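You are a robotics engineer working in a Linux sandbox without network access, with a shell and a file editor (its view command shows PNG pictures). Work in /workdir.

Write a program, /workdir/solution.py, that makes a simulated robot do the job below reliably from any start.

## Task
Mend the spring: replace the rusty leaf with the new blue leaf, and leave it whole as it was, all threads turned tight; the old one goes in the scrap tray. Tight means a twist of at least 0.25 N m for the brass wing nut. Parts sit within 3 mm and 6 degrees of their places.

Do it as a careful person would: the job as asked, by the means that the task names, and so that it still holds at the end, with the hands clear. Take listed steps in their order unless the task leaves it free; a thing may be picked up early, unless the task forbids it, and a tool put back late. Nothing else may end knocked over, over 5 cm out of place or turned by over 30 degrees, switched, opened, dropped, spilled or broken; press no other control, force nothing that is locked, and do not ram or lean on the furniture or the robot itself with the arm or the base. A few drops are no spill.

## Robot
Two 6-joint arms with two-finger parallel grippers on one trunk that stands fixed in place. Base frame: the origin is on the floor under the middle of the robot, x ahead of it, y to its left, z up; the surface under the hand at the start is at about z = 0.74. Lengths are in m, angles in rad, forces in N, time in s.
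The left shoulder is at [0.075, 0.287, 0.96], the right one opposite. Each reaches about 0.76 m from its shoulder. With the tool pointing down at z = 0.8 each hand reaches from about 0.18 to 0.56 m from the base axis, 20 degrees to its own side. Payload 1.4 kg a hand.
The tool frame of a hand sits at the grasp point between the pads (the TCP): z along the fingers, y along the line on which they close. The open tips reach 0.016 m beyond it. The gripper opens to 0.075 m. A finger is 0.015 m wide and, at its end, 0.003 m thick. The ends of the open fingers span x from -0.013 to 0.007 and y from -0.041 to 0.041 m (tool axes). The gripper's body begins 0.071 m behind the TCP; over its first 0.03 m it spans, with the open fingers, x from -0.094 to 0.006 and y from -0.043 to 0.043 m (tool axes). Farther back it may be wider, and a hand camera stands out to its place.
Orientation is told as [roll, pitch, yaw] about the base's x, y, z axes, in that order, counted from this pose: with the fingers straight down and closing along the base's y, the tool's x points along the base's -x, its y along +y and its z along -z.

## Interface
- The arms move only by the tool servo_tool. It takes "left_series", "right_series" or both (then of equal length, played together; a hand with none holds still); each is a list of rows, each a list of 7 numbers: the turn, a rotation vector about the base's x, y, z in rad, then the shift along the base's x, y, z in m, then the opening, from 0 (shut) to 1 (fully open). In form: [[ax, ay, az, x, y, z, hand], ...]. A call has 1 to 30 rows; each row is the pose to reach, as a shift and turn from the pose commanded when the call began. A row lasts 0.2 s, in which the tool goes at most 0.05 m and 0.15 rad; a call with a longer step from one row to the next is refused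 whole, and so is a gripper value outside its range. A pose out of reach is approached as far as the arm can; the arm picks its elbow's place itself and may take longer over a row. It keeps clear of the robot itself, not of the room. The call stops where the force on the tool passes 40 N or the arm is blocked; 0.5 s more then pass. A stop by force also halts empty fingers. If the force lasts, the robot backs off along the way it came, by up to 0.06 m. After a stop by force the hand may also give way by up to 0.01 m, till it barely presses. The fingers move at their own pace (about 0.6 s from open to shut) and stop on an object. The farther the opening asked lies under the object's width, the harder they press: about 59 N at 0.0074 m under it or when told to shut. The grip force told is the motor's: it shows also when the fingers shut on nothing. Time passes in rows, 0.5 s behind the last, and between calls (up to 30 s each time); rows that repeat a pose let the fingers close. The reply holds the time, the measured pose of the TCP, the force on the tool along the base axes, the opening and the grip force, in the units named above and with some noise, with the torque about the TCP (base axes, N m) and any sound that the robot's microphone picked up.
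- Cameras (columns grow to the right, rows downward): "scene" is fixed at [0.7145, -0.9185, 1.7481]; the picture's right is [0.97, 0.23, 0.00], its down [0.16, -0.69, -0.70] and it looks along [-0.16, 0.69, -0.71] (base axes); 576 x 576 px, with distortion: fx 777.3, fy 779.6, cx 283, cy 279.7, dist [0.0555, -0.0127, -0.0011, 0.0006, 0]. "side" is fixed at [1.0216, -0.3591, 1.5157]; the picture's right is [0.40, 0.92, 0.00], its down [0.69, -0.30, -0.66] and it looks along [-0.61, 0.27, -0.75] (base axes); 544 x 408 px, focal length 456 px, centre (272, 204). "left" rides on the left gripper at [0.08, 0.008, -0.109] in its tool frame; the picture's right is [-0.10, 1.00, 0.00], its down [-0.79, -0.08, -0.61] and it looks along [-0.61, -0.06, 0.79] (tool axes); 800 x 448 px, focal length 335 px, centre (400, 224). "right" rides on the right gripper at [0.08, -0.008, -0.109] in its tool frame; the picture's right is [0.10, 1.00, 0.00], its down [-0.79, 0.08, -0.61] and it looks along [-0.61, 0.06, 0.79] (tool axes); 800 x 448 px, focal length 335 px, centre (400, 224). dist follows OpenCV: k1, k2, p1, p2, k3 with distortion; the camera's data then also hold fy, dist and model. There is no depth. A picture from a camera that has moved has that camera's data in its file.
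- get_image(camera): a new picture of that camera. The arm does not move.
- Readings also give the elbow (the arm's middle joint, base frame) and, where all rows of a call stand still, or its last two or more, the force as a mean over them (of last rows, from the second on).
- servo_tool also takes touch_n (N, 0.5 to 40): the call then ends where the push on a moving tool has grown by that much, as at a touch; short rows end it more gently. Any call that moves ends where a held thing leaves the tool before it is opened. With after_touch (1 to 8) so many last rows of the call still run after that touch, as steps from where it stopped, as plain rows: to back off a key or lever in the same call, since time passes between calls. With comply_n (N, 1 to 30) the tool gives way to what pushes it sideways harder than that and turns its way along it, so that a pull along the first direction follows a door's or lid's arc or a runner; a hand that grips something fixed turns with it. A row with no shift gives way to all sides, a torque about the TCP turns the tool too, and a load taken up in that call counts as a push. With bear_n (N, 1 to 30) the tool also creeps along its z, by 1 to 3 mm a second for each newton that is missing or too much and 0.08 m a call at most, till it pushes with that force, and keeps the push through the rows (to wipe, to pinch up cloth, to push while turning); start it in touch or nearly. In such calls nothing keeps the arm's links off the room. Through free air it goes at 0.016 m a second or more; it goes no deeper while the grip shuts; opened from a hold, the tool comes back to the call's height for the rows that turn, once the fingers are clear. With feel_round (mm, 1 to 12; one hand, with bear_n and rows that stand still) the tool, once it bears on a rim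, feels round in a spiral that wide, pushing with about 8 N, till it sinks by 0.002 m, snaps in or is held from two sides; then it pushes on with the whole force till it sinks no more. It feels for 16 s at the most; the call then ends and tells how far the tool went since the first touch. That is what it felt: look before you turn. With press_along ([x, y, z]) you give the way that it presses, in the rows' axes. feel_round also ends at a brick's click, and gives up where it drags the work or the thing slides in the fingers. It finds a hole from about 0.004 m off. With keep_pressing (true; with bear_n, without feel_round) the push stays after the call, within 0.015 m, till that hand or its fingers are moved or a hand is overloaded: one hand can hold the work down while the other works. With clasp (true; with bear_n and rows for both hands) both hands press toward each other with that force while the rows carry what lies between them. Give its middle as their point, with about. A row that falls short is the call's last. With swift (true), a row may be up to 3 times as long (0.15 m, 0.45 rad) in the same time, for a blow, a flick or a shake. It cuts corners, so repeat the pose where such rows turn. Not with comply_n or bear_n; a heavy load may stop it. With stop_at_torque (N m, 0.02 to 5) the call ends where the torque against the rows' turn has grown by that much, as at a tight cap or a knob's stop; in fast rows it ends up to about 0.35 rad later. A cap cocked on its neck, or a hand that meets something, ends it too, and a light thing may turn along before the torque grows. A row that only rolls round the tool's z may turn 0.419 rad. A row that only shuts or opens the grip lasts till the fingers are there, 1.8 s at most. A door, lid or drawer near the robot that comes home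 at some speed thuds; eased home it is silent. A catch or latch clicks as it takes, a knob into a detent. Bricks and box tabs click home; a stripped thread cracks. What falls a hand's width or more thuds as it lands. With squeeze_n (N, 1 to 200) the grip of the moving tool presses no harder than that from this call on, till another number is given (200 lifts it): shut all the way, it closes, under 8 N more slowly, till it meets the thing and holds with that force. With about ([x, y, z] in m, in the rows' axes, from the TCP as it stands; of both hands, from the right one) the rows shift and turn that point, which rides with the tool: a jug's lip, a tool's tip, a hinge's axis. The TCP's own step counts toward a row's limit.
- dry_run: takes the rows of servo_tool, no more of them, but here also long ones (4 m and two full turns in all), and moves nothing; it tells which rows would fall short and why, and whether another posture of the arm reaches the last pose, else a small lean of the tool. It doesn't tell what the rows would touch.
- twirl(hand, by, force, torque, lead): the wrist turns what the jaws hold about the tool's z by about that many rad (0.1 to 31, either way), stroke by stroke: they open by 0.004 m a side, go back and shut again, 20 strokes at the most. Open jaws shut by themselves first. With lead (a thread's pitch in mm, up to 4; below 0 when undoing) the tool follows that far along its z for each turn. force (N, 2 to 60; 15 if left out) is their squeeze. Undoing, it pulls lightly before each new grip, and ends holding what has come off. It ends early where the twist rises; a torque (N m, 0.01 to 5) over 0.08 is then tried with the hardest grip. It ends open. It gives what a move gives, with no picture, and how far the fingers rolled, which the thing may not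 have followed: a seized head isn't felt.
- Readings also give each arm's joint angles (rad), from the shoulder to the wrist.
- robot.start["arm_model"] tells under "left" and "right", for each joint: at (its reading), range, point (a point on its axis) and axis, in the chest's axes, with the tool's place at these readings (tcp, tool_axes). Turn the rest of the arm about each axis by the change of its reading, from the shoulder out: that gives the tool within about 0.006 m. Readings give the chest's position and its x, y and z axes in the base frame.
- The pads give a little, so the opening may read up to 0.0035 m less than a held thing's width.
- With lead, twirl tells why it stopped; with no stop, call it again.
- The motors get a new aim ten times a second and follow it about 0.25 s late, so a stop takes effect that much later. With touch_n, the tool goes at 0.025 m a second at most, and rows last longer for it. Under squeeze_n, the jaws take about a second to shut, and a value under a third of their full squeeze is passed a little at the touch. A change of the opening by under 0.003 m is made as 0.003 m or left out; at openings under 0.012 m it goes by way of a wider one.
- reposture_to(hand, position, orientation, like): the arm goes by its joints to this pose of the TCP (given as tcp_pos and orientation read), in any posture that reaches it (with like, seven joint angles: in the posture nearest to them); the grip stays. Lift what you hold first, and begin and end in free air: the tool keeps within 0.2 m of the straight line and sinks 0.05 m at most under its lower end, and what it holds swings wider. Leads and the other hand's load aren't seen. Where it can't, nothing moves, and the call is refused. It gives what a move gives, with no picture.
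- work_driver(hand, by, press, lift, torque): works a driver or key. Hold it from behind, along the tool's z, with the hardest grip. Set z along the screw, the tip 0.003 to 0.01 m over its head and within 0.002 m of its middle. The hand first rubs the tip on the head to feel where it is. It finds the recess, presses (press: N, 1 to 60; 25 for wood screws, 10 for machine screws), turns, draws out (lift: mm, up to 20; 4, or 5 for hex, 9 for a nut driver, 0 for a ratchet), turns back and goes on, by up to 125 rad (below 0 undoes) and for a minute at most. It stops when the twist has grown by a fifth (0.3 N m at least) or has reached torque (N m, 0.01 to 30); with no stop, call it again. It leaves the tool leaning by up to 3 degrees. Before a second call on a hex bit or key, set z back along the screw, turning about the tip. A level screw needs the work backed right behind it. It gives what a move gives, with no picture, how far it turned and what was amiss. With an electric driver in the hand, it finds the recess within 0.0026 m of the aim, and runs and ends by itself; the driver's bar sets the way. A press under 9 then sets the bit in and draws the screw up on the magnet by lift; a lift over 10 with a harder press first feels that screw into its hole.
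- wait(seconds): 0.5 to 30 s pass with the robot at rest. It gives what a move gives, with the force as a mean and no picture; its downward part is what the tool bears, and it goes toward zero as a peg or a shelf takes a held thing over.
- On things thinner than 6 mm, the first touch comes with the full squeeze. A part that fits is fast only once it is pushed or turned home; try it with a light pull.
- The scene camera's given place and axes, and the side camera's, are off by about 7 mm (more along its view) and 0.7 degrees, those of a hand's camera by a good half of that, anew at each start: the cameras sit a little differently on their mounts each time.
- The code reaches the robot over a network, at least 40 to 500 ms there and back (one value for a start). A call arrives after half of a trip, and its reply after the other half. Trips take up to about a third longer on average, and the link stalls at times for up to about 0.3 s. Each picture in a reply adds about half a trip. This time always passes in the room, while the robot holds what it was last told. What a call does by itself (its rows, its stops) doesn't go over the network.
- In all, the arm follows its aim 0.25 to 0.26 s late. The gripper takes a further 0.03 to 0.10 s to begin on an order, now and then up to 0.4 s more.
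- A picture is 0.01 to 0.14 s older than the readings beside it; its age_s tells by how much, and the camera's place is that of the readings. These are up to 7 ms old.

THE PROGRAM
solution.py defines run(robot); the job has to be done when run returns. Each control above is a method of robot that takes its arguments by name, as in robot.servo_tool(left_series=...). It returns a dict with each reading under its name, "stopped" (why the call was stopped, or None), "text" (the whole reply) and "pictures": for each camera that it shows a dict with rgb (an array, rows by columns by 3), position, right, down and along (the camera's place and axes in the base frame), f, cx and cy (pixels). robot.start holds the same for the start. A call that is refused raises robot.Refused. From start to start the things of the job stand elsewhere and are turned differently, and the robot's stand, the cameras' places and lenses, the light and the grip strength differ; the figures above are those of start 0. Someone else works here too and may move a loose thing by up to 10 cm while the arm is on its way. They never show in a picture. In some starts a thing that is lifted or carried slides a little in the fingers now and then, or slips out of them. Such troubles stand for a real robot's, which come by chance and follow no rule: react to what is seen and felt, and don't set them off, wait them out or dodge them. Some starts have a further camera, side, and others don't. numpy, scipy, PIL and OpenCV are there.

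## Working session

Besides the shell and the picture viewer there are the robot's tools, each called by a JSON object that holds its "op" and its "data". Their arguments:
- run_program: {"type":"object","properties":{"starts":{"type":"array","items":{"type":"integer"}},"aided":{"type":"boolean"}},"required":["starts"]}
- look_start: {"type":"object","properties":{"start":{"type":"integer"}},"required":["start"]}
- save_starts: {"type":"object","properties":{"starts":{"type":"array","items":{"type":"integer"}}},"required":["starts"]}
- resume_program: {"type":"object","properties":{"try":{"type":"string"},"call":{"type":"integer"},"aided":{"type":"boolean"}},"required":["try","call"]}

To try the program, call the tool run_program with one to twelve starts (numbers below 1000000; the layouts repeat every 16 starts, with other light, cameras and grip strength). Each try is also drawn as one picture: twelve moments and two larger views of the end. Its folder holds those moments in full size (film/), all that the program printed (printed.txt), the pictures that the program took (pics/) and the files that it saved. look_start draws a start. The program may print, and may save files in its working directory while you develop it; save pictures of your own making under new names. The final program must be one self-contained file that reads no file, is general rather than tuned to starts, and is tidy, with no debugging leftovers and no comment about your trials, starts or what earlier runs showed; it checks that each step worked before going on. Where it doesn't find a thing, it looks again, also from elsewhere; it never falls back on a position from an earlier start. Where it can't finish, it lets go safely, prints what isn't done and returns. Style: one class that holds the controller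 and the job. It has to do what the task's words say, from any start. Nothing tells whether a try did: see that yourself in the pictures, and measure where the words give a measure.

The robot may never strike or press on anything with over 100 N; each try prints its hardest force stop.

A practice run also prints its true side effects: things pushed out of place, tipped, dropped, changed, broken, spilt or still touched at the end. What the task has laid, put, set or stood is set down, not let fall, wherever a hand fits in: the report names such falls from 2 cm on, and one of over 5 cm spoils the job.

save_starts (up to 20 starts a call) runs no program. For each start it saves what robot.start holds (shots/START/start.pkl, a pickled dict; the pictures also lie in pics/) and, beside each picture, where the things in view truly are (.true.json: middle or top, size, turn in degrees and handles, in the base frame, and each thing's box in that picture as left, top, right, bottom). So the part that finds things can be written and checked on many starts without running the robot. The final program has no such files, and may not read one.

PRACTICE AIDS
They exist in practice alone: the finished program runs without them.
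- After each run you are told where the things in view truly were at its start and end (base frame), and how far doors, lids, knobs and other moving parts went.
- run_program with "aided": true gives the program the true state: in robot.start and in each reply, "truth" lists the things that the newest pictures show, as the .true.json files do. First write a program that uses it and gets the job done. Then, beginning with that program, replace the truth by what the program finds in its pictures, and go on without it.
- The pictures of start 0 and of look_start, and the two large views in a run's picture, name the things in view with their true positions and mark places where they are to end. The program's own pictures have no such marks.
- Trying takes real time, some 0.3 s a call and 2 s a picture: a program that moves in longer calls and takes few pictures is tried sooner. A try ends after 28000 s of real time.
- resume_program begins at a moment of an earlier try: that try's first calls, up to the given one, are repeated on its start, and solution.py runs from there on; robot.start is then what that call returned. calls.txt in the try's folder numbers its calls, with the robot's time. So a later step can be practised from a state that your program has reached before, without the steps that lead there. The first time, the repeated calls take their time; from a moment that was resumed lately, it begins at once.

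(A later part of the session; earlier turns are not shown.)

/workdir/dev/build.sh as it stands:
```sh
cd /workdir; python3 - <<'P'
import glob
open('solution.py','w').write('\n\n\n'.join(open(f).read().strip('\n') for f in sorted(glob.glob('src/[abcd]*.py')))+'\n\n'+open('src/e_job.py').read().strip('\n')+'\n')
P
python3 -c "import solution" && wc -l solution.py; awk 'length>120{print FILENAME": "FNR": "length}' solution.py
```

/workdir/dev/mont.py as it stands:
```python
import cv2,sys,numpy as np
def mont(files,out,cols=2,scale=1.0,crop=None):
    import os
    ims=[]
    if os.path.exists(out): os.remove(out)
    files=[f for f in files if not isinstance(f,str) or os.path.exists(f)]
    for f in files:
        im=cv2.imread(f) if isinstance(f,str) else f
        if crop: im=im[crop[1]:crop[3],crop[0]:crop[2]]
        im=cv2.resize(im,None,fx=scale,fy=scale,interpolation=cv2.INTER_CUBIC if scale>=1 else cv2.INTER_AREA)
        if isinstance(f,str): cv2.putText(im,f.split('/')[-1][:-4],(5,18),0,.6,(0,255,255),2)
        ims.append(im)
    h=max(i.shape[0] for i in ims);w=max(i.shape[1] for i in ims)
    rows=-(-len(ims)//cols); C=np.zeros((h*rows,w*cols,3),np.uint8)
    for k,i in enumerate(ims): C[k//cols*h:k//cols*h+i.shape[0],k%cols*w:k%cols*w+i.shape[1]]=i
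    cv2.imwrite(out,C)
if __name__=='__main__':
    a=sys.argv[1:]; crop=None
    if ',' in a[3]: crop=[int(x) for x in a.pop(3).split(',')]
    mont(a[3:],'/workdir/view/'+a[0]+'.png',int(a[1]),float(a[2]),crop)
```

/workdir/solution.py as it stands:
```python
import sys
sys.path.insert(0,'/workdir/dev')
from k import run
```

View /workdir/view/a.png

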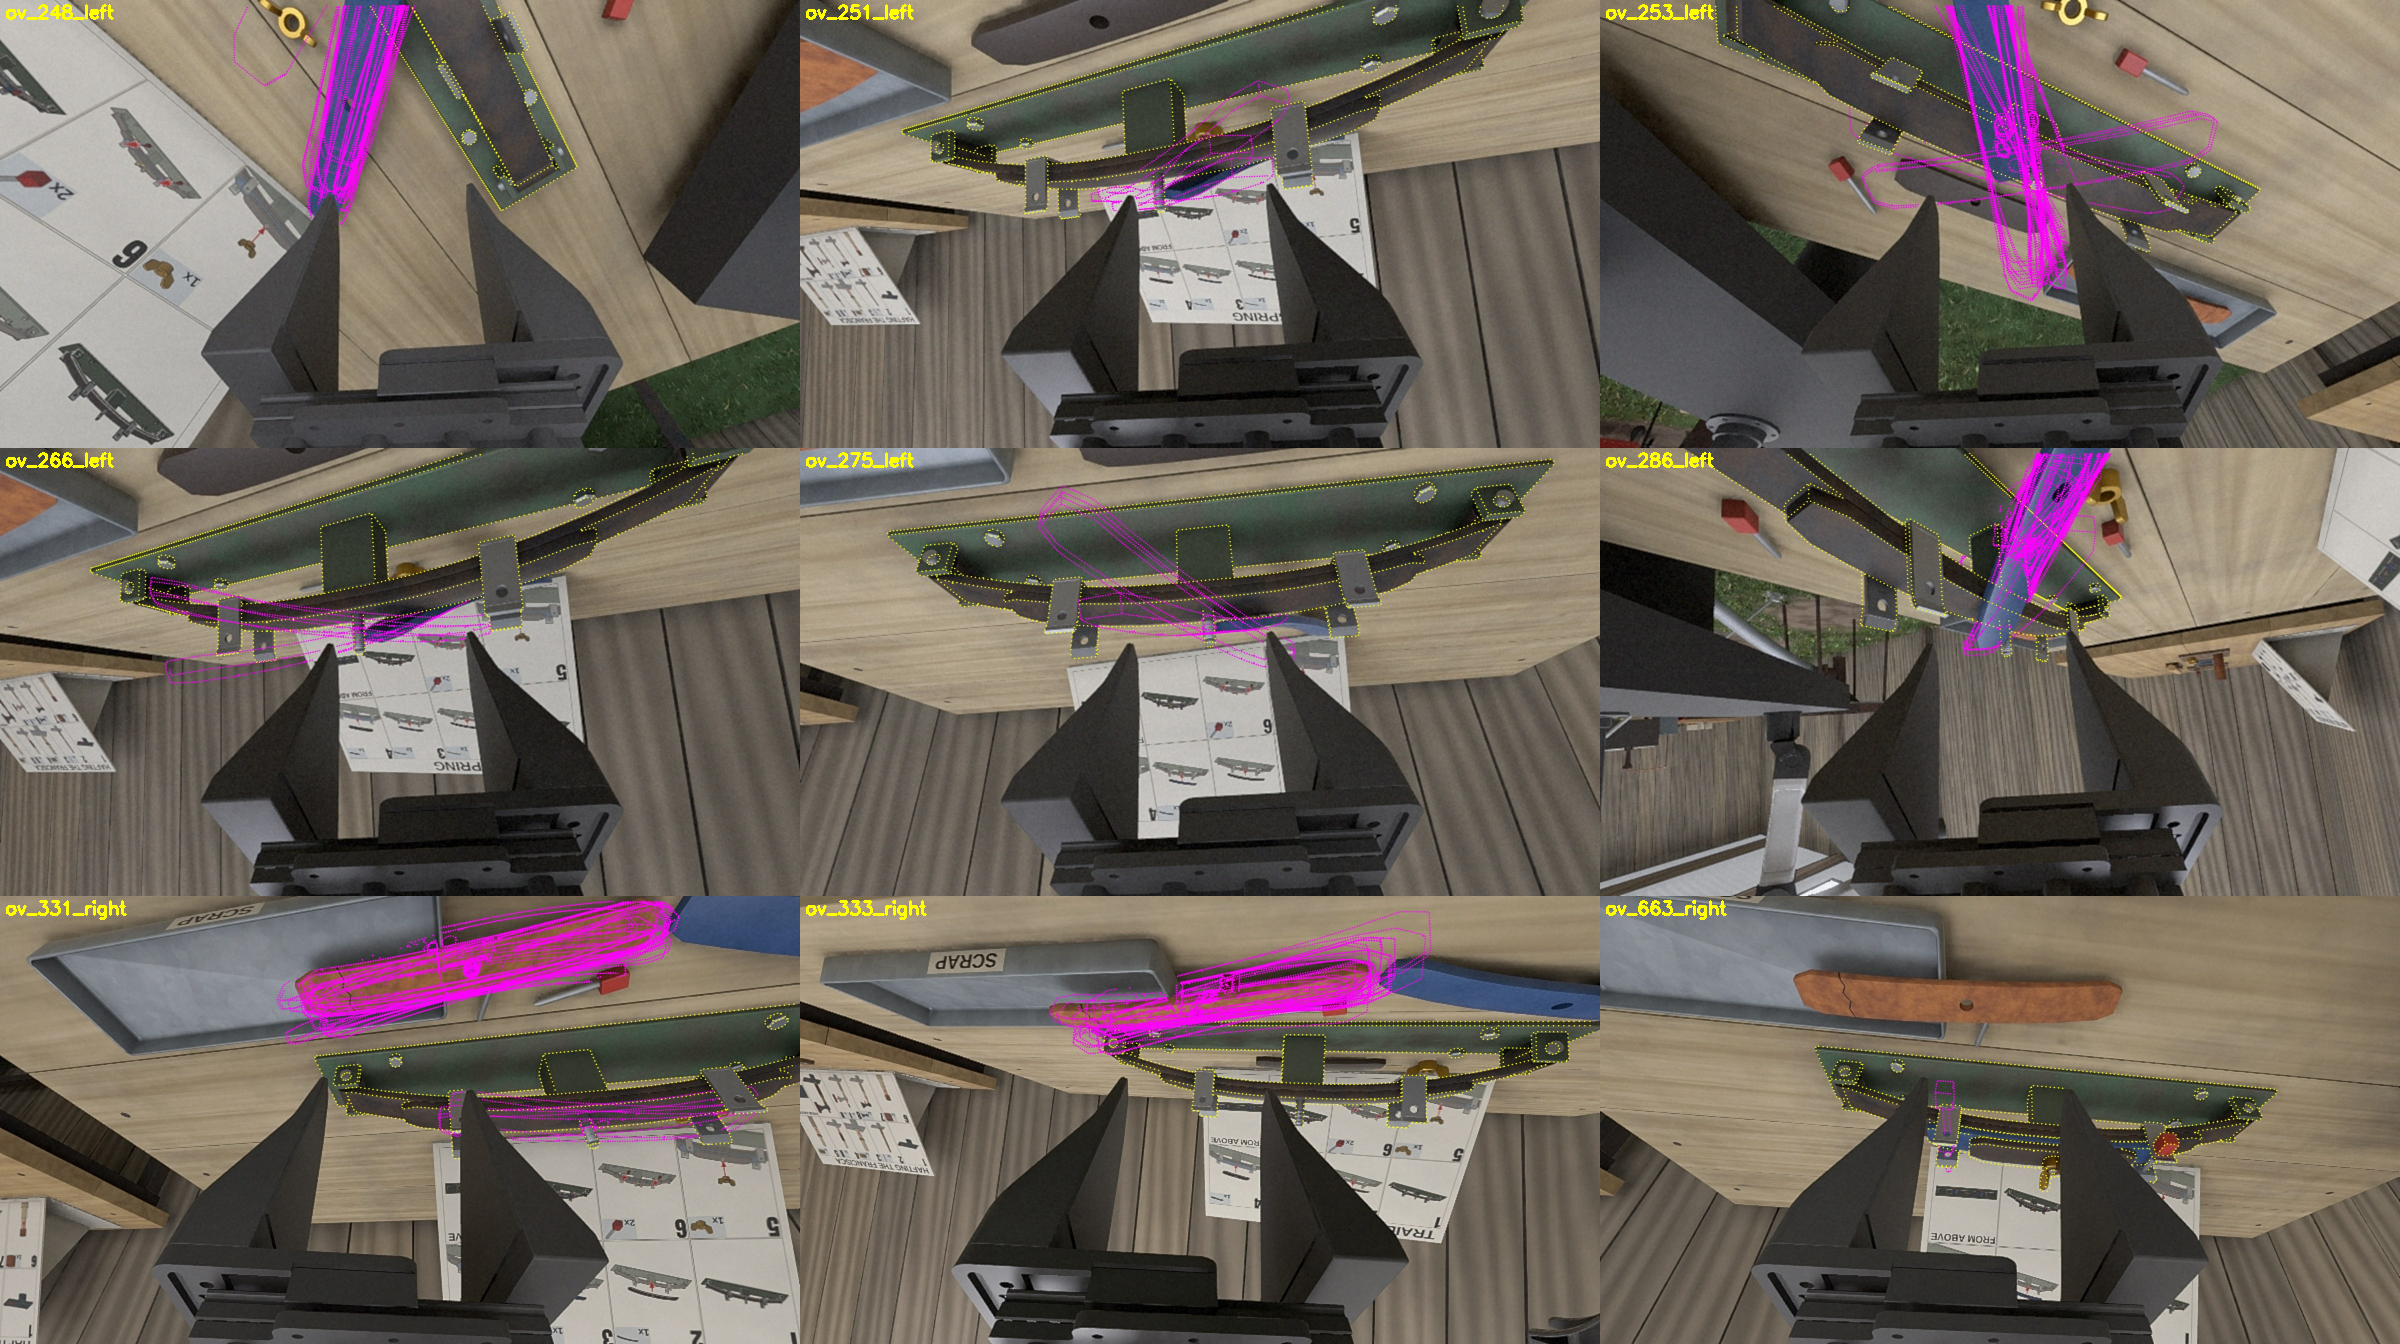

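```bash
cd /workdir; sh dev/build.sh; cp solution.py sol_v2.py; rm -rf src_bak14; cp -r src src_bak14
```

```text
1948 solution.py
```

{"op": "run_program", "data": {"starts": [1300,1301,1302,1303,1304,1305,1306,1307,1308,1309,1310,1311]}}

```text
start 1300: the program ran to its end; ended at 1117 s after 511 calls; force stops 0; side effects: none; picture: runs/071_start1300/film.png
truly, at the start (base frame, m): long black leaf middle [0.435, 0.223, 0.804], turned -45.0 degrees; blue leaf middle [0.305, 0.289, 0.749], turned -139.0 degrees; short black leaf middle [0.435, 0.223, 0.826], turned -45.0 degrees; red clip pin middle [0.354, 0.294, 0.824], turned -45.0 degrees; red clip pin middle [0.507, 0.142, 0.824], turned -45.0 degrees; brass wing nut middle [0.435, 0.223, 0.844], turned -45.0 degrees; rusty leaf middle [0.435, 0.223, 0.815], turned -45.0 degrees; scrap top [0.53, -0.064, 0.744], turned -45.0 degrees; scrap tray middle [0.53, -0.064, 0.752], turned -45.0 degrees; leaflet middle [0.662, 0.426, 0.873], turned -35.0 degrees
truly, at the end (base frame, m): long black leaf middle [0.435, 0.223, 0.804], turned -45.0 degrees; blue leaf middle [0.435, 0.223, 0.815], turned 135.0 degrees; short black leaf middle [0.434, 0.223, 0.826], turned -44.0 degrees; red clip pin middle [0.354, 0.294, 0.824], turned -45.0 degrees; red clip pin middle [0.506, 0.142, 0.824], turned -45.0 degrees; brass wing nut middle [0.435, 0.223, 0.844], turned 46.0 degrees; rusty leaf middle [0.527, -0.062, 0.753], turned -45.0 degrees; scrap top [0.53, -0.064, 0.744], turned -45.0 degrees; leaflet middle [0.662, 0.426, 0.873], turned -35.0 degrees
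The spring is mended.

start 1301: the program ran to its end; ended at 1318 s after 525 calls; force stops 0; side effects: none; picture: runs/071_start1301/film.png
truly, at the start (base frame, m): long black leaf middle [0.399, 0.117, 0.804], turned -45.0 degrees; blue leaf middle [0.277, 0.191, 0.749], turned 37.0 degrees; short black leaf middle [0.399, 0.117, 0.826], turned -45.0 degrees; red clip pin middle [0.318, 0.189, 0.824], turned -45.0 degrees; red clip pin middle [0.471, 0.036, 0.824], turned -45.0 degrees; brass wing nut middle [0.399, 0.117, 0.844], turned -45.0 degrees; rusty leaf middle [0.399, 0.117, 0.815], turned -45.0 degrees; scrap top [0.426, -0.066, 0.744], turned 144.0 degrees; scrap tray middle [0.426, -0.066, 0.752], turned 144.0 degrees; leaflet middle [0.524, 0.386, 0.873], turned -43.0 degrees
truly, at the end (base frame, m): long black leaf middle [0.399, 0.117, 0.804], turned -45.0 degrees; blue leaf middle [0.399, 0.117, 0.815], turned 135.0 degrees; short black leaf middle [0.399, 0.117, 0.826], turned -45.0 degrees; red clip pin middle [0.319, 0.188, 0.824], turned -45.0 degrees; red clip pin middle [0.471, 0.036, 0.824], turned -45.0 degrees; brass wing nut middle [0.399, 0.117, 0.844], turned 27.0 degrees; rusty leaf middle [0.42, -0.064, 0.753], turned -36.0 degrees; scrap top [0.426, -0.066, 0.744], turned 144.0 degrees; leaflet middle [0.524, 0.386, 0.873], turned -43.0 degrees; scrap tray middle [0.426, -0.066, 0.752], turned 144.0 degrees
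The spring is mended.

start 1302: the program ran to its end; ended at 1537 s after 639 calls; force stops 0; side effects: none; picture: runs/071_start1302/film.png
truly, at the start (base frame, m): long black leaf middle [0.47, 0.046, 0.804], turned -45.0 degrees; blue leaf middle [0.255, 0.145, 0.749], turned -39.0 degrees; short black leaf middle [0.47, 0.046, 0.826], turned -45.0 degrees; red clip pin middle [0.389, 0.118, 0.824], turned -45.0 degrees; red clip pin middle [0.542, -0.035, 0.824], turned -45.0 degrees; brass wing nut middle [0.47, 0.046, 0.844], turned -45.0 degrees; rusty leaf middle [0.47, 0.046, 0.815], turned -45.0 degrees; scrap top [0.566, -0.24, 0.744], turned -45.0 degrees; scrap tray middle [0.566, -0.24, 0.752], turned -45.0 degrees; leaflet middle [0.681, 0.077, 0.873], turned -49.0 degrees
truly, at the end (base frame, m): long black leaf middle [0.47, 0.046, 0.804], turned -45.0 degrees; blue leaf middle [0.47, 0.046, 0.815], turned -45.0 degrees; short black leaf middle [0.47, 0.046, 0.826], turned -45.0 degrees; red clip pin middle [0.389, 0.117, 0.824], turned -44.0 degrees; red clip pin middle [0.542, -0.034, 0.824], turned -45.0 degrees; brass wing nut middle [0.47, 0.046, 0.844], turned 28.0 degrees; rusty leaf middle [0.564, -0.24, 0.753], turned 139.0 degrees; scrap top [0.566, -0.24, 0.744], turned -45.0 degrees; scrap tray middle [0.566, -0.24, 0.752], turned -45.0 degrees
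The spring is mended.

start 1303: the program ran to its end; ended at 1261 s after 571 calls; force stops 0; side effects: none; picture: runs/071_start1303/film.png
truly, at the start (base frame, m): long black leaf middle [0.435, 0.152, 0.804], turned -45.0 degrees; blue leaf middle [0.343, 0.187, 0.749], turned -132.0 degrees; short black leaf middle [0.435, 0.152, 0.826], turned -45.0 degrees; red clip pin middle [0.354, 0.224, 0.824], turned -45.0 degrees; red clip pin middle [0.507, 0.071, 0.824], turned -45.0 degrees; brass wing nut middle [0.435, 0.152, 0.844], turned -45.0 degrees; rusty leaf middle [0.435, 0.152, 0.815], turned -45.0 degrees; scrap top [0.53, -0.134, 0.744], turned -45.0 degrees; scrap tray middle [0.53, -0.134, 0.752], turned -45.0 degrees; leaflet middle [0.613, 0.339, 0.873], turned -46.0 degrees
truly, at the end (base frame, m): long black leaf middle [0.435, 0.152, 0.804], turned -45.0 degrees; blue leaf middle [0.435, 0.152, 0.815], turned -45.0 degrees; short black leaf middle [0.435, 0.152, 0.826], turned -45.0 degrees; red clip pin middle [0.354, 0.224, 0.824], turned -45.0 degrees; red clip pin middle [0.506, 0.071, 0.824], turned -44.0 degrees; brass wing nut middle [0.435, 0.152, 0.844], turned 41.0 degrees; rusty leaf middle [0.532, -0.136, 0.753], turned -45.0 degrees; scrap top [0.53, -0.134, 0.744], turned -45.0 degrees; leaflet middle [0.613, 0.339, 0.873], turned -46.0 degrees; scrap tray middle [0.53, -0.134, 0.752], turned -45.0 degrees
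The spring is mended.

start 1304: the program ran to its end; ended at 1282 s after 621 calls; force stops 0; side effects: none; picture: runs/071_start1304/film.png
truly, at the start (base frame, m): long black leaf middle [0.399, 0.188, 0.804], turned -45.0 degrees; blue leaf middle [0.348, 0.264, 0.749], turned -133.0 degrees; short black leaf middle [0.399, 0.188, 0.826], turned -45.0 degrees; red clip pin middle [0.318, 0.259, 0.824], turned -45.0 degrees; red clip pin middle [0.471, 0.107, 0.824], turned -45.0 degrees; brass wing nut middle [0.399, 0.188, 0.844], turned -45.0 degrees; rusty leaf middle [0.399, 0.188, 0.815], turned -45.0 degrees; scrap top [0.495, -0.099, 0.744], turned -45.0 degrees; scrap tray middle [0.495, -0.099, 0.752], turned -45.0 degrees; leaflet middle [0.651, 0.403, 0.873], turned -46.0 degrees
truly, at the end (base frame, m): long black leaf middle [0.399, 0.188, 0.804], turned -45.0 degrees; blue leaf middle [0.399, 0.187, 0.815], turned 135.0 degrees; short black leaf middle [0.399, 0.188, 0.826], turned -45.0 degrees; red clip pin middle [0.318, 0.259, 0.824], turned -46.0 degrees; red clip pin middle [0.471, 0.106, 0.824], turned -45.0 degrees; brass wing nut middle [0.399, 0.188, 0.844], turned 39.0 degrees; rusty leaf middle [0.49, -0.093, 0.753], turned -45.0 degrees; scrap top [0.495, -0.099, 0.744], turned -45.0 degrees; leaflet middle [0.651, 0.403, 0.873], turned -46.0 degrees; scrap tray middle [0.495, -0.099, 0.752], turned -45.0 degrees
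The spring is mended.

start 1305: the program ran to its end; ended at 1313 s after 627 calls; force stops 0; side effects: none; picture: runs/071_start1305/film.png
truly, at the start (base frame, m): long black leaf middle [0.47, 0.117, 0.804], turned -45.0 degrees; blue leaf middle [0.263, 0.12, 0.749], turned -48.0 degrees; short black leaf middle [0.47, 0.117, 0.826], turned -45.0 degrees; red clip pin middle [0.389, 0.189, 0.824], turned -45.0 degrees; red clip pin middle [0.542, 0.036, 0.824], turned -45.0 degrees; brass wing nut middle [0.47, 0.117, 0.844], turned -45.0 degrees; rusty leaf middle [0.47, 0.117, 0.815], turned -45.0 degrees; scrap top [0.566, -0.169, 0.744], turned -45.0 degrees; leaflet middle [0.58, 0.308, 0.873], turned -25.0 degrees; scrap tray middle [0.566, -0.169, 0.752], turned -45.0 degrees
truly, at the end (base frame, m): long black leaf middle [0.47, 0.117, 0.804], turned -45.0 degrees; blue leaf middle [0.47, 0.117, 0.815], turned -45.0 degrees; short black leaf middle [0.471, 0.117, 0.826], turned -47.0 degrees; red clip pin middle [0.389, 0.188, 0.824], turned -44.0 degrees; red clip pin middle [0.542, 0.036, 0.824], turned -45.0 degrees; brass wing nut middle [0.47, 0.117, 0.844], turned 39.0 degrees; rusty leaf middle [0.558, -0.167, 0.753], turned 139.0 degrees; scrap top [0.566, -0.169, 0.744], turned -45.0 degrees; leaflet middle [0.583, 0.309, 0.873], turned -26.0 degrees; scrap tray middle [0.566, -0.169, 0.752], turned -45.0 degrees
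The spring is mended.

start 1306: the program ran to its end; ended at 1597 s after 690 calls; force stops 0; side effects: none; picture: runs/071_start1306/film.png
truly, at the start (base frame, m): long black leaf middle [0.47, 0.046, 0.804], turned -45.0 degrees; blue leaf middle [0.259, 0.111, 0.749], turned -38.0 degrees; short black leaf middle [0.47, 0.046, 0.826], turned -45.0 degrees; red clip pin middle [0.389, 0.118, 0.824], turned -45.0 degrees; red clip pin middle [0.542, -0.035, 0.824], turned -45.0 degrees; brass wing nut middle [0.47, 0.046, 0.844], turned -45.0 degrees; rusty leaf middle [0.47, 0.046, 0.815], turned -45.0 degrees; scrap top [0.566, -0.24, 0.744], turned -45.0 degrees; scrap tray middle [0.566, -0.24, 0.752], turned -45.0 degrees; leaflet middle [0.594, 0.259, 0.873], turned -45.0 degrees
truly, at the end (base frame, m): long black leaf middle [0.47, 0.046, 0.804], turned -45.0 degrees; blue leaf middle [0.47, 0.047, 0.815], turned -45.0 degrees; short black leaf middle [0.469, 0.046, 0.826], turned -45.0 degrees; red clip pin middle [0.389, 0.117, 0.824], turned -44.0 degrees; red clip pin middle [0.542, -0.035, 0.824], turned -45.0 degrees; brass wing nut middle [0.47, 0.046, 0.844], turned 24.0 degrees; rusty leaf middle [0.558, -0.235, 0.753], turned -41.0 degrees; scrap top [0.566, -0.24, 0.744], turned -45.0 degrees; leaflet middle [0.594, 0.259, 0.873], turned -45.0 degrees; scrap tray middle [0.566, -0.24, 0.752], turned -45.0 degrees
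Trouble: something is in the right hand's way
The spring is mended.

start 1307: the program ran to its end; ended at 1284 s after 533 calls; force stops 0; side effects: none; picture: runs/071_start1307/film.png
truly, at the start (base frame, m): long black leaf middle [0.4, 0.258, 0.804], turned -45.0 degrees; blue leaf middle [0.169, 0.404, 0.749], turned -62.0 degrees; short black leaf middle [0.4, 0.258, 0.826], turned -45.0 degrees; red clip pin middle [0.318, 0.33, 0.824], turned -45.0 degrees; red clip pin middle [0.471, 0.177, 0.824], turned -45.0 degrees; brass wing nut middle [0.4, 0.258, 0.844], turned -45.0 degrees; rusty leaf middle [0.4, 0.258, 0.815], turned -45.0 degrees; scrap top [0.422, 0.081, 0.744], turned -43.0 degrees; leaflet middle [0.491, 0.47, 0.873], turned -65.0 degrees; scrap tray middle [0.422, 0.081, 0.752], turned -43.0 degrees
truly, at the end (base frame, m): long black leaf middle [0.4, 0.258, 0.804], turned -45.0 degrees; blue leaf middle [0.4, 0.258, 0.815], turned 135.0 degrees; short black leaf middle [0.398, 0.258, 0.826], turned -44.0 degrees; red clip pin middle [0.318, 0.33, 0.824], turned -45.0 degrees; red clip pin middle [0.472, 0.177, 0.824], turned -45.0 degrees; brass wing nut middle [0.4, 0.258, 0.844], turned 52.0 degrees; rusty leaf middle [0.428, 0.076, 0.753], turned -46.0 degrees; scrap top [0.422, 0.081, 0.744], turned -42.0 degrees; leaflet middle [0.491, 0.47, 0.873], turned -65.0 degrees; scrap tray middle [0.422, 0.081, 0.752], turned -42.0 degrees
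The spring is mended.

start 1308: the program ran to its end; ended at 1158 s after 544 calls; force stops 0; side effects: none; picture: runs/071_start1308/film.png
truly, at the start (base frame, m): long black leaf middle [0.435, 0.152, 0.804], turned -45.0 degrees; blue leaf middle [0.264, 0.213, 0.749], turned -48.0 degrees; short black leaf middle [0.435, 0.152, 0.826], turned -45.0 degrees; red clip pin middle [0.354, 0.224, 0.824], turned -45.0 degrees; red clip pin middle [0.507, 0.071, 0.824], turned -45.0 degrees; brass wing nut middle [0.435, 0.152, 0.844], turned -45.0 degrees; rusty leaf middle [0.435, 0.152, 0.815], turned -45.0 degrees; scrap top [0.53, -0.134, 0.744], turned -45.0 degrees; scrap tray middle [0.53, -0.134, 0.752], turned -45.0 degrees; leaflet middle [0.626, 0.35, 0.873], turned -53.0 degrees
truly, at the end (base frame, m): long black leaf middle [0.435, 0.152, 0.804], turned -45.0 degrees; blue leaf middle [0.435, 0.151, 0.815], turned -45.0 degrees; short black leaf middle [0.434, 0.152, 0.826], turned -45.0 degrees; red clip pin middle [0.353, 0.224, 0.824], turned -45.0 degrees; red clip pin middle [0.507, 0.071, 0.824], turned -45.0 degrees; brass wing nut middle [0.435, 0.152, 0.844], turned 41.0 degrees; rusty leaf middle [0.529, -0.131, 0.753], turned -46.0 degrees; scrap top [0.53, -0.134, 0.744], turned -45.0 degrees; leaflet middle [0.626, 0.35, 0.873], turned -53.0 degrees; scrap tray middle [0.53, -0.134, 0.752], turned -45.0 degrees
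The spring is mended.

start 1309: the program ran to its end; ended at 1581 s after 646 calls; force stops 1, the hardest at 40 N; side effects: none; picture: runs/071_start1309/film.png
truly, at the start (base frame, m): long black leaf middle [0.47, 0.046, 0.804], turned -45.0 degrees; blue leaf middle [0.24, 0.139, 0.749], turned -52.0 degrees; short black leaf middle [0.47, 0.046, 0.826], turned -45.0 degrees; red clip pin middle [0.389, 0.118, 0.824], turned -45.0 degrees; red clip pin middle [0.542, -0.035, 0.824], turned -45.0 degrees; brass wing nut middle [0.47, 0.046, 0.844], turned -45.0 degrees; rusty leaf middle [0.47, 0.046, 0.815], turned -45.0 degrees; scrap top [0.566, -0.24, 0.744], turned -45.0 degrees; scrap tray middle [0.566, -0.24, 0.752], turned -45.0 degrees; leaflet middle [0.565, 0.268, 0.873], turned -25.0 degrees
truly, at the end (base frame, m): long black leaf middle [0.47, 0.046, 0.804], turned -45.0 degrees; blue leaf middle [0.47, 0.047, 0.815], turned -45.0 degrees; short black leaf middle [0.471, 0.046, 0.826], turned -45.0 degrees; red clip pin middle [0.388, 0.117, 0.824], turned -44.0 degrees; red clip pin middle [0.542, -0.035, 0.824], turned -45.0 degrees; brass wing nut middle [0.47, 0.046, 0.844], turned 34.0 degrees; rusty leaf middle [0.563, -0.242, 0.753], turned 139.0 degrees; scrap top [0.566, -0.24, 0.744], turned -45.0 degrees; leaflet middle [0.58, 0.28, 0.873], turned -29.0 degrees; scrap tray middle [0.566, -0.24, 0.752], turned -45.0 degrees
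Trouble: stopped in row 9 (left hand): the held thing left the tool; the commanded pose is now the measured one
Trouble: the nut is not well between the fingers
Trouble: the nut is not well between the fingers
The spring is mended.

start 1310: the program ran to its end; ended at 1279 s after 598 calls; force stops 0; side effects: none; picture: runs/071_start1310/film.png
truly, at the start (base frame, m): long black leaf middle [0.435, 0.081, 0.804], turned -45.0 degrees; blue leaf middle [0.255, 0.15, 0.749], turned -65.0 degrees; short black leaf middle [0.435, 0.081, 0.826], turned -45.0 degrees; red clip pin middle [0.354, 0.153, 0.824], turned -45.0 degrees; red clip pin middle [0.507, 0.0, 0.824], turned -45.0 degrees; brass wing nut middle [0.435, 0.081, 0.844], turned -45.0 degrees; rusty leaf middle [0.435, 0.081, 0.815], turned -45.0 degrees; scrap top [0.53, -0.205, 0.744], turned -45.0 degrees; leaflet middle [0.602, 0.306, 0.873], turned -51.0 degrees; scrap tray middle [0.53, -0.205, 0.752], turned -45.0 degrees
truly, at the end (base frame, m): long black leaf middle [0.435, 0.081, 0.804], turned -45.0 degrees; blue leaf middle [0.435, 0.082, 0.815], turned -45.0 degrees; short black leaf middle [0.435, 0.082, 0.826], turned -45.0 degrees; red clip pin middle [0.353, 0.153, 0.824], turned -45.0 degrees; red clip pin middle [0.506, 0.0, 0.824], turned -45.0 degrees; brass wing nut middle [0.435, 0.081, 0.844], turned 28.0 degrees; rusty leaf middle [0.526, -0.203, 0.753], turned 139.0 degrees; scrap top [0.53, -0.205, 0.744], turned -45.0 degrees; leaflet middle [0.602, 0.306, 0.873], turned -51.0 degrees; scrap tray middle [0.53, -0.205, 0.752], turned -45.0 degrees
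Trouble: stopped in row 4 (left hand): the held thing left the tool; the commanded pose is now the measured one
The spring is mended.

start 1311: the program ran to its end; ended at 1434 s after 665 calls; force stops 0; side effects: none; picture: runs/071_start1311/film.png
truly, at the start (base frame, m): long black leaf middle [0.47, 0.046, 0.804], turned -45.0 degrees; blue leaf middle [0.305, 0.108, 0.749], turned -49.0 degrees; short black leaf middle [0.47, 0.046, 0.826], turned -45.0 degrees; red clip pin middle [0.389, 0.118, 0.824], turned -45.0 degrees; red clip pin middle [0.542, -0.035, 0.824], turned -45.0 degrees; brass wing nut middle [0.47, 0.046, 0.844], turned -45.0 degrees; rusty leaf middle [0.47, 0.046, 0.815], turned -45.0 degrees; scrap top [0.566, -0.24, 0.744], turned -45.0 degrees; scrap tray middle [0.566, -0.24, 0.752], turned -45.0 degrees; leaflet middle [0.615, 0.146, 0.873], turned -36.0 degrees
truly, at the end (base frame, m): long black leaf middle [0.47, 0.046, 0.804], turned -45.0 degrees; blue leaf middle [0.47, 0.047, 0.815], turned -45.0 degrees; short black leaf middle [0.47, 0.045, 0.826], turned -45.0 degrees; red clip pin middle [0.389, 0.118, 0.824], turned -46.0 degrees; red clip pin middle [0.542, -0.035, 0.824], turned -44.0 degrees; brass wing nut middle [0.47, 0.046, 0.844], turned 33.0 degrees; rusty leaf middle [0.56, -0.238, 0.753], turned 139.0 degrees; scrap top [0.566, -0.24, 0.744], turned -45.0 degrees; scrap tray middle [0.566, -0.24, 0.752], turned -45.0 degrees; leaflet middle [0.615, 0.146, 0.873], turned -36.0 degrees
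The spring is mended.
```

```bash
cd /workdir; cat runs/071_start1309/printed.txt; grep -n "wait" runs/071_start1309/calls.txt | tr '\n' ';'; echo; grep -n "wait" runs/071_start1306/calls.txt | tr '\n' ';'; echo; ls runs/071_start1309/pics | grep png | tr '\n' ' ' | cut -c1-2500
```

```text
Trouble: stopped in row 9 (left hand): the held thing left the tool; the commanded pose is now the measured one
Trouble: the nut is not well between the fingers
Trouble: the nut is not well between the fingers
The spring is mended.
324:324 788.5 s wait;346:346 850.4 s wait;347:347 852.2 s wait;366:366 900.3 s wait;367:367 902.1 s wait;534:534 1358.8 s wait;536:536 1361.8 s wait;538:538 1364.9 s wait;540:540 1367.9 s wait;542:542 1371.0 s wait;544:544 1374.0 s wait;546:546 1377.0 s wait;548:548 1380.2 s wait;
31:31 88.1 s wait;560:560 1330.4 s wait;562:562 1333.5 s wait;564:564 1336.7 s wait;566:566 1339.7 s wait;568:568 1342.7 s wait;570:570 1345.7 s wait;572:572 1348.7 s wait;574:574 1351.7 s wait;
000_left.png 000_right.png 000_scene.png 000_side.png 004_left.png 007_left.png 011_left.png 014_scene.png 015_right.png 016_left.png 017_side.png 020_left.png 022_left.png 035_left.png 040_right.png 046_right.png 057_right.png 060_right.png 066_right.png 077_right.png 081_left.png 092_left.png 103_left.png 113_left.png 124_left.png 134_left.png 143_left.png 159_left.png 168_left.png 179_left.png 191_left.png 203_left.png 216_left.png 223_left.png 235_left.png 237_left.png 244_left.png 254_left.png 256_left.png 263_left.png 272_left.png 276_right.png 278_right.png 283_right.png 296_right.png 299_left.png 301_left.png 306_left.png 309_left.png 320_left.png 328_left.png 331_left.png 333_left.png 338_left.png 340_left.png 349_left.png 358_left.png 360_left.png 362_left.png 372_left.png 375_left.png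 377_left.png 396_left.png 399_left.png 402_left.png 417_left.png 420_left.png 422_left.png 435_left.png 437_left.png 439_left.png 447_left.png 460_left.png 463_left.png 470_left.png 477_left.png 487_left.png 499_left.png 507_left.png 517_left.png 525_left.png 538_left.png 548_left.png 556_left.png 565_left.png 573_left.png 581_left.png 605_left.png 608_right.png 610_right.png 616_right.png 634_right.png 657_left.png 660_right.png 662_right.png 669_right.png 681_right.png 700_left.png 
```

View /workdir/runs/071_start1309/film.png

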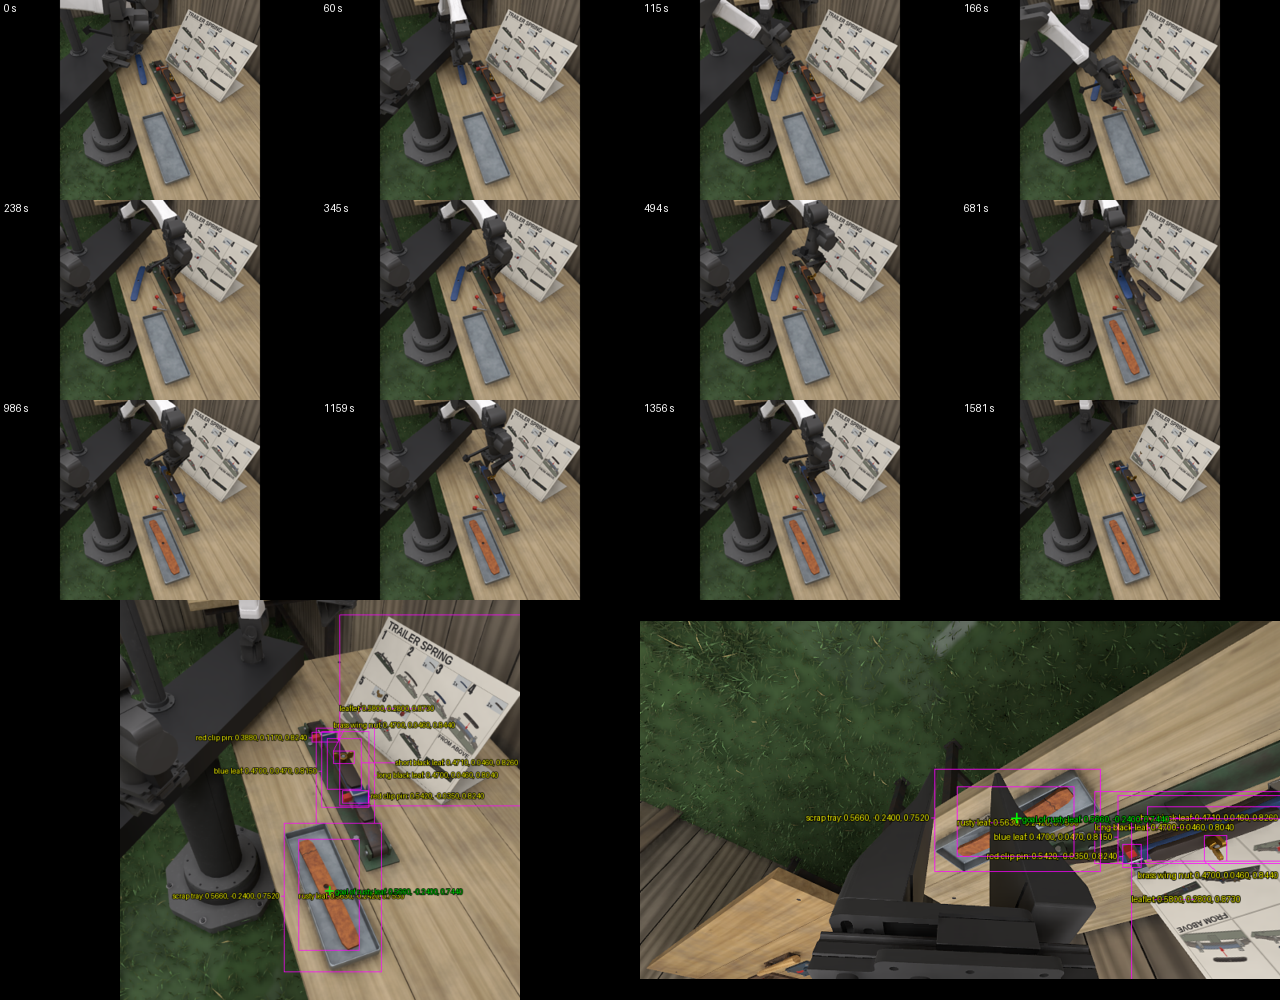

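```bash
cd /workdir; R=runs/071_start1309/pics; sed -n '318,372p' runs/071_start1309/calls.txt | awk '{printf "%s %s %s; ", $1,$2,substr($4,1,5)}'; python3 dev/mont.py a 4 0.75 $R/{333,338,340,349,358,360,362,372,375,377,396,399}_left.png
```

```text
318 776.3 servo; 319 776.6 get_i; 320 779.2 servo; 321 780.7 servo; 322 783.4 servo; 323 786.7 servo; 324 788.5 wait; 325 790.2 servo; 326 791.7 servo; 327 793.6 servo; 328 796.3 servo; 329 796.7 get_i; 330 823.8 servo; 331 824.1 get_i; 332 827.4 servo; 333 827.7 get_i; 334 830.6 servo; 335 832.3 servo; 336 834.0 servo; 337 835.6 servo; 338 837.3 servo; 339 839.0 servo; 340 840.7 servo; 341 842.3 servo; 342 844.0 servo; 343 845.7 servo; 344 847.4 servo; 345 848.5 servo; 346 850.4 wait; 347 852.2 wait; 348 853.9 servo; 349 855.4 servo; 350 857.2 servo; 351 860.6 servo; 352 861.0 get_i; 353 878.5 servo; 354 878.8 get_i; 355 882.0 servo; 356 883.7 servo; 357 884.1 get_i; 358 887.1 servo; 359 888.8 servo; 360 890.5 servo; 361 892.2 servo; 362 893.9 servo; 363 895.6 servo; 364 897.2 servo; 365 898.5 servo; 366 900.3 wait; 367 902.1 wait; 368 903.9 servo; 369 905.2 servo; 370 907.1 servo; 371 913.8 servo; 372 914.2 get_i; 
```

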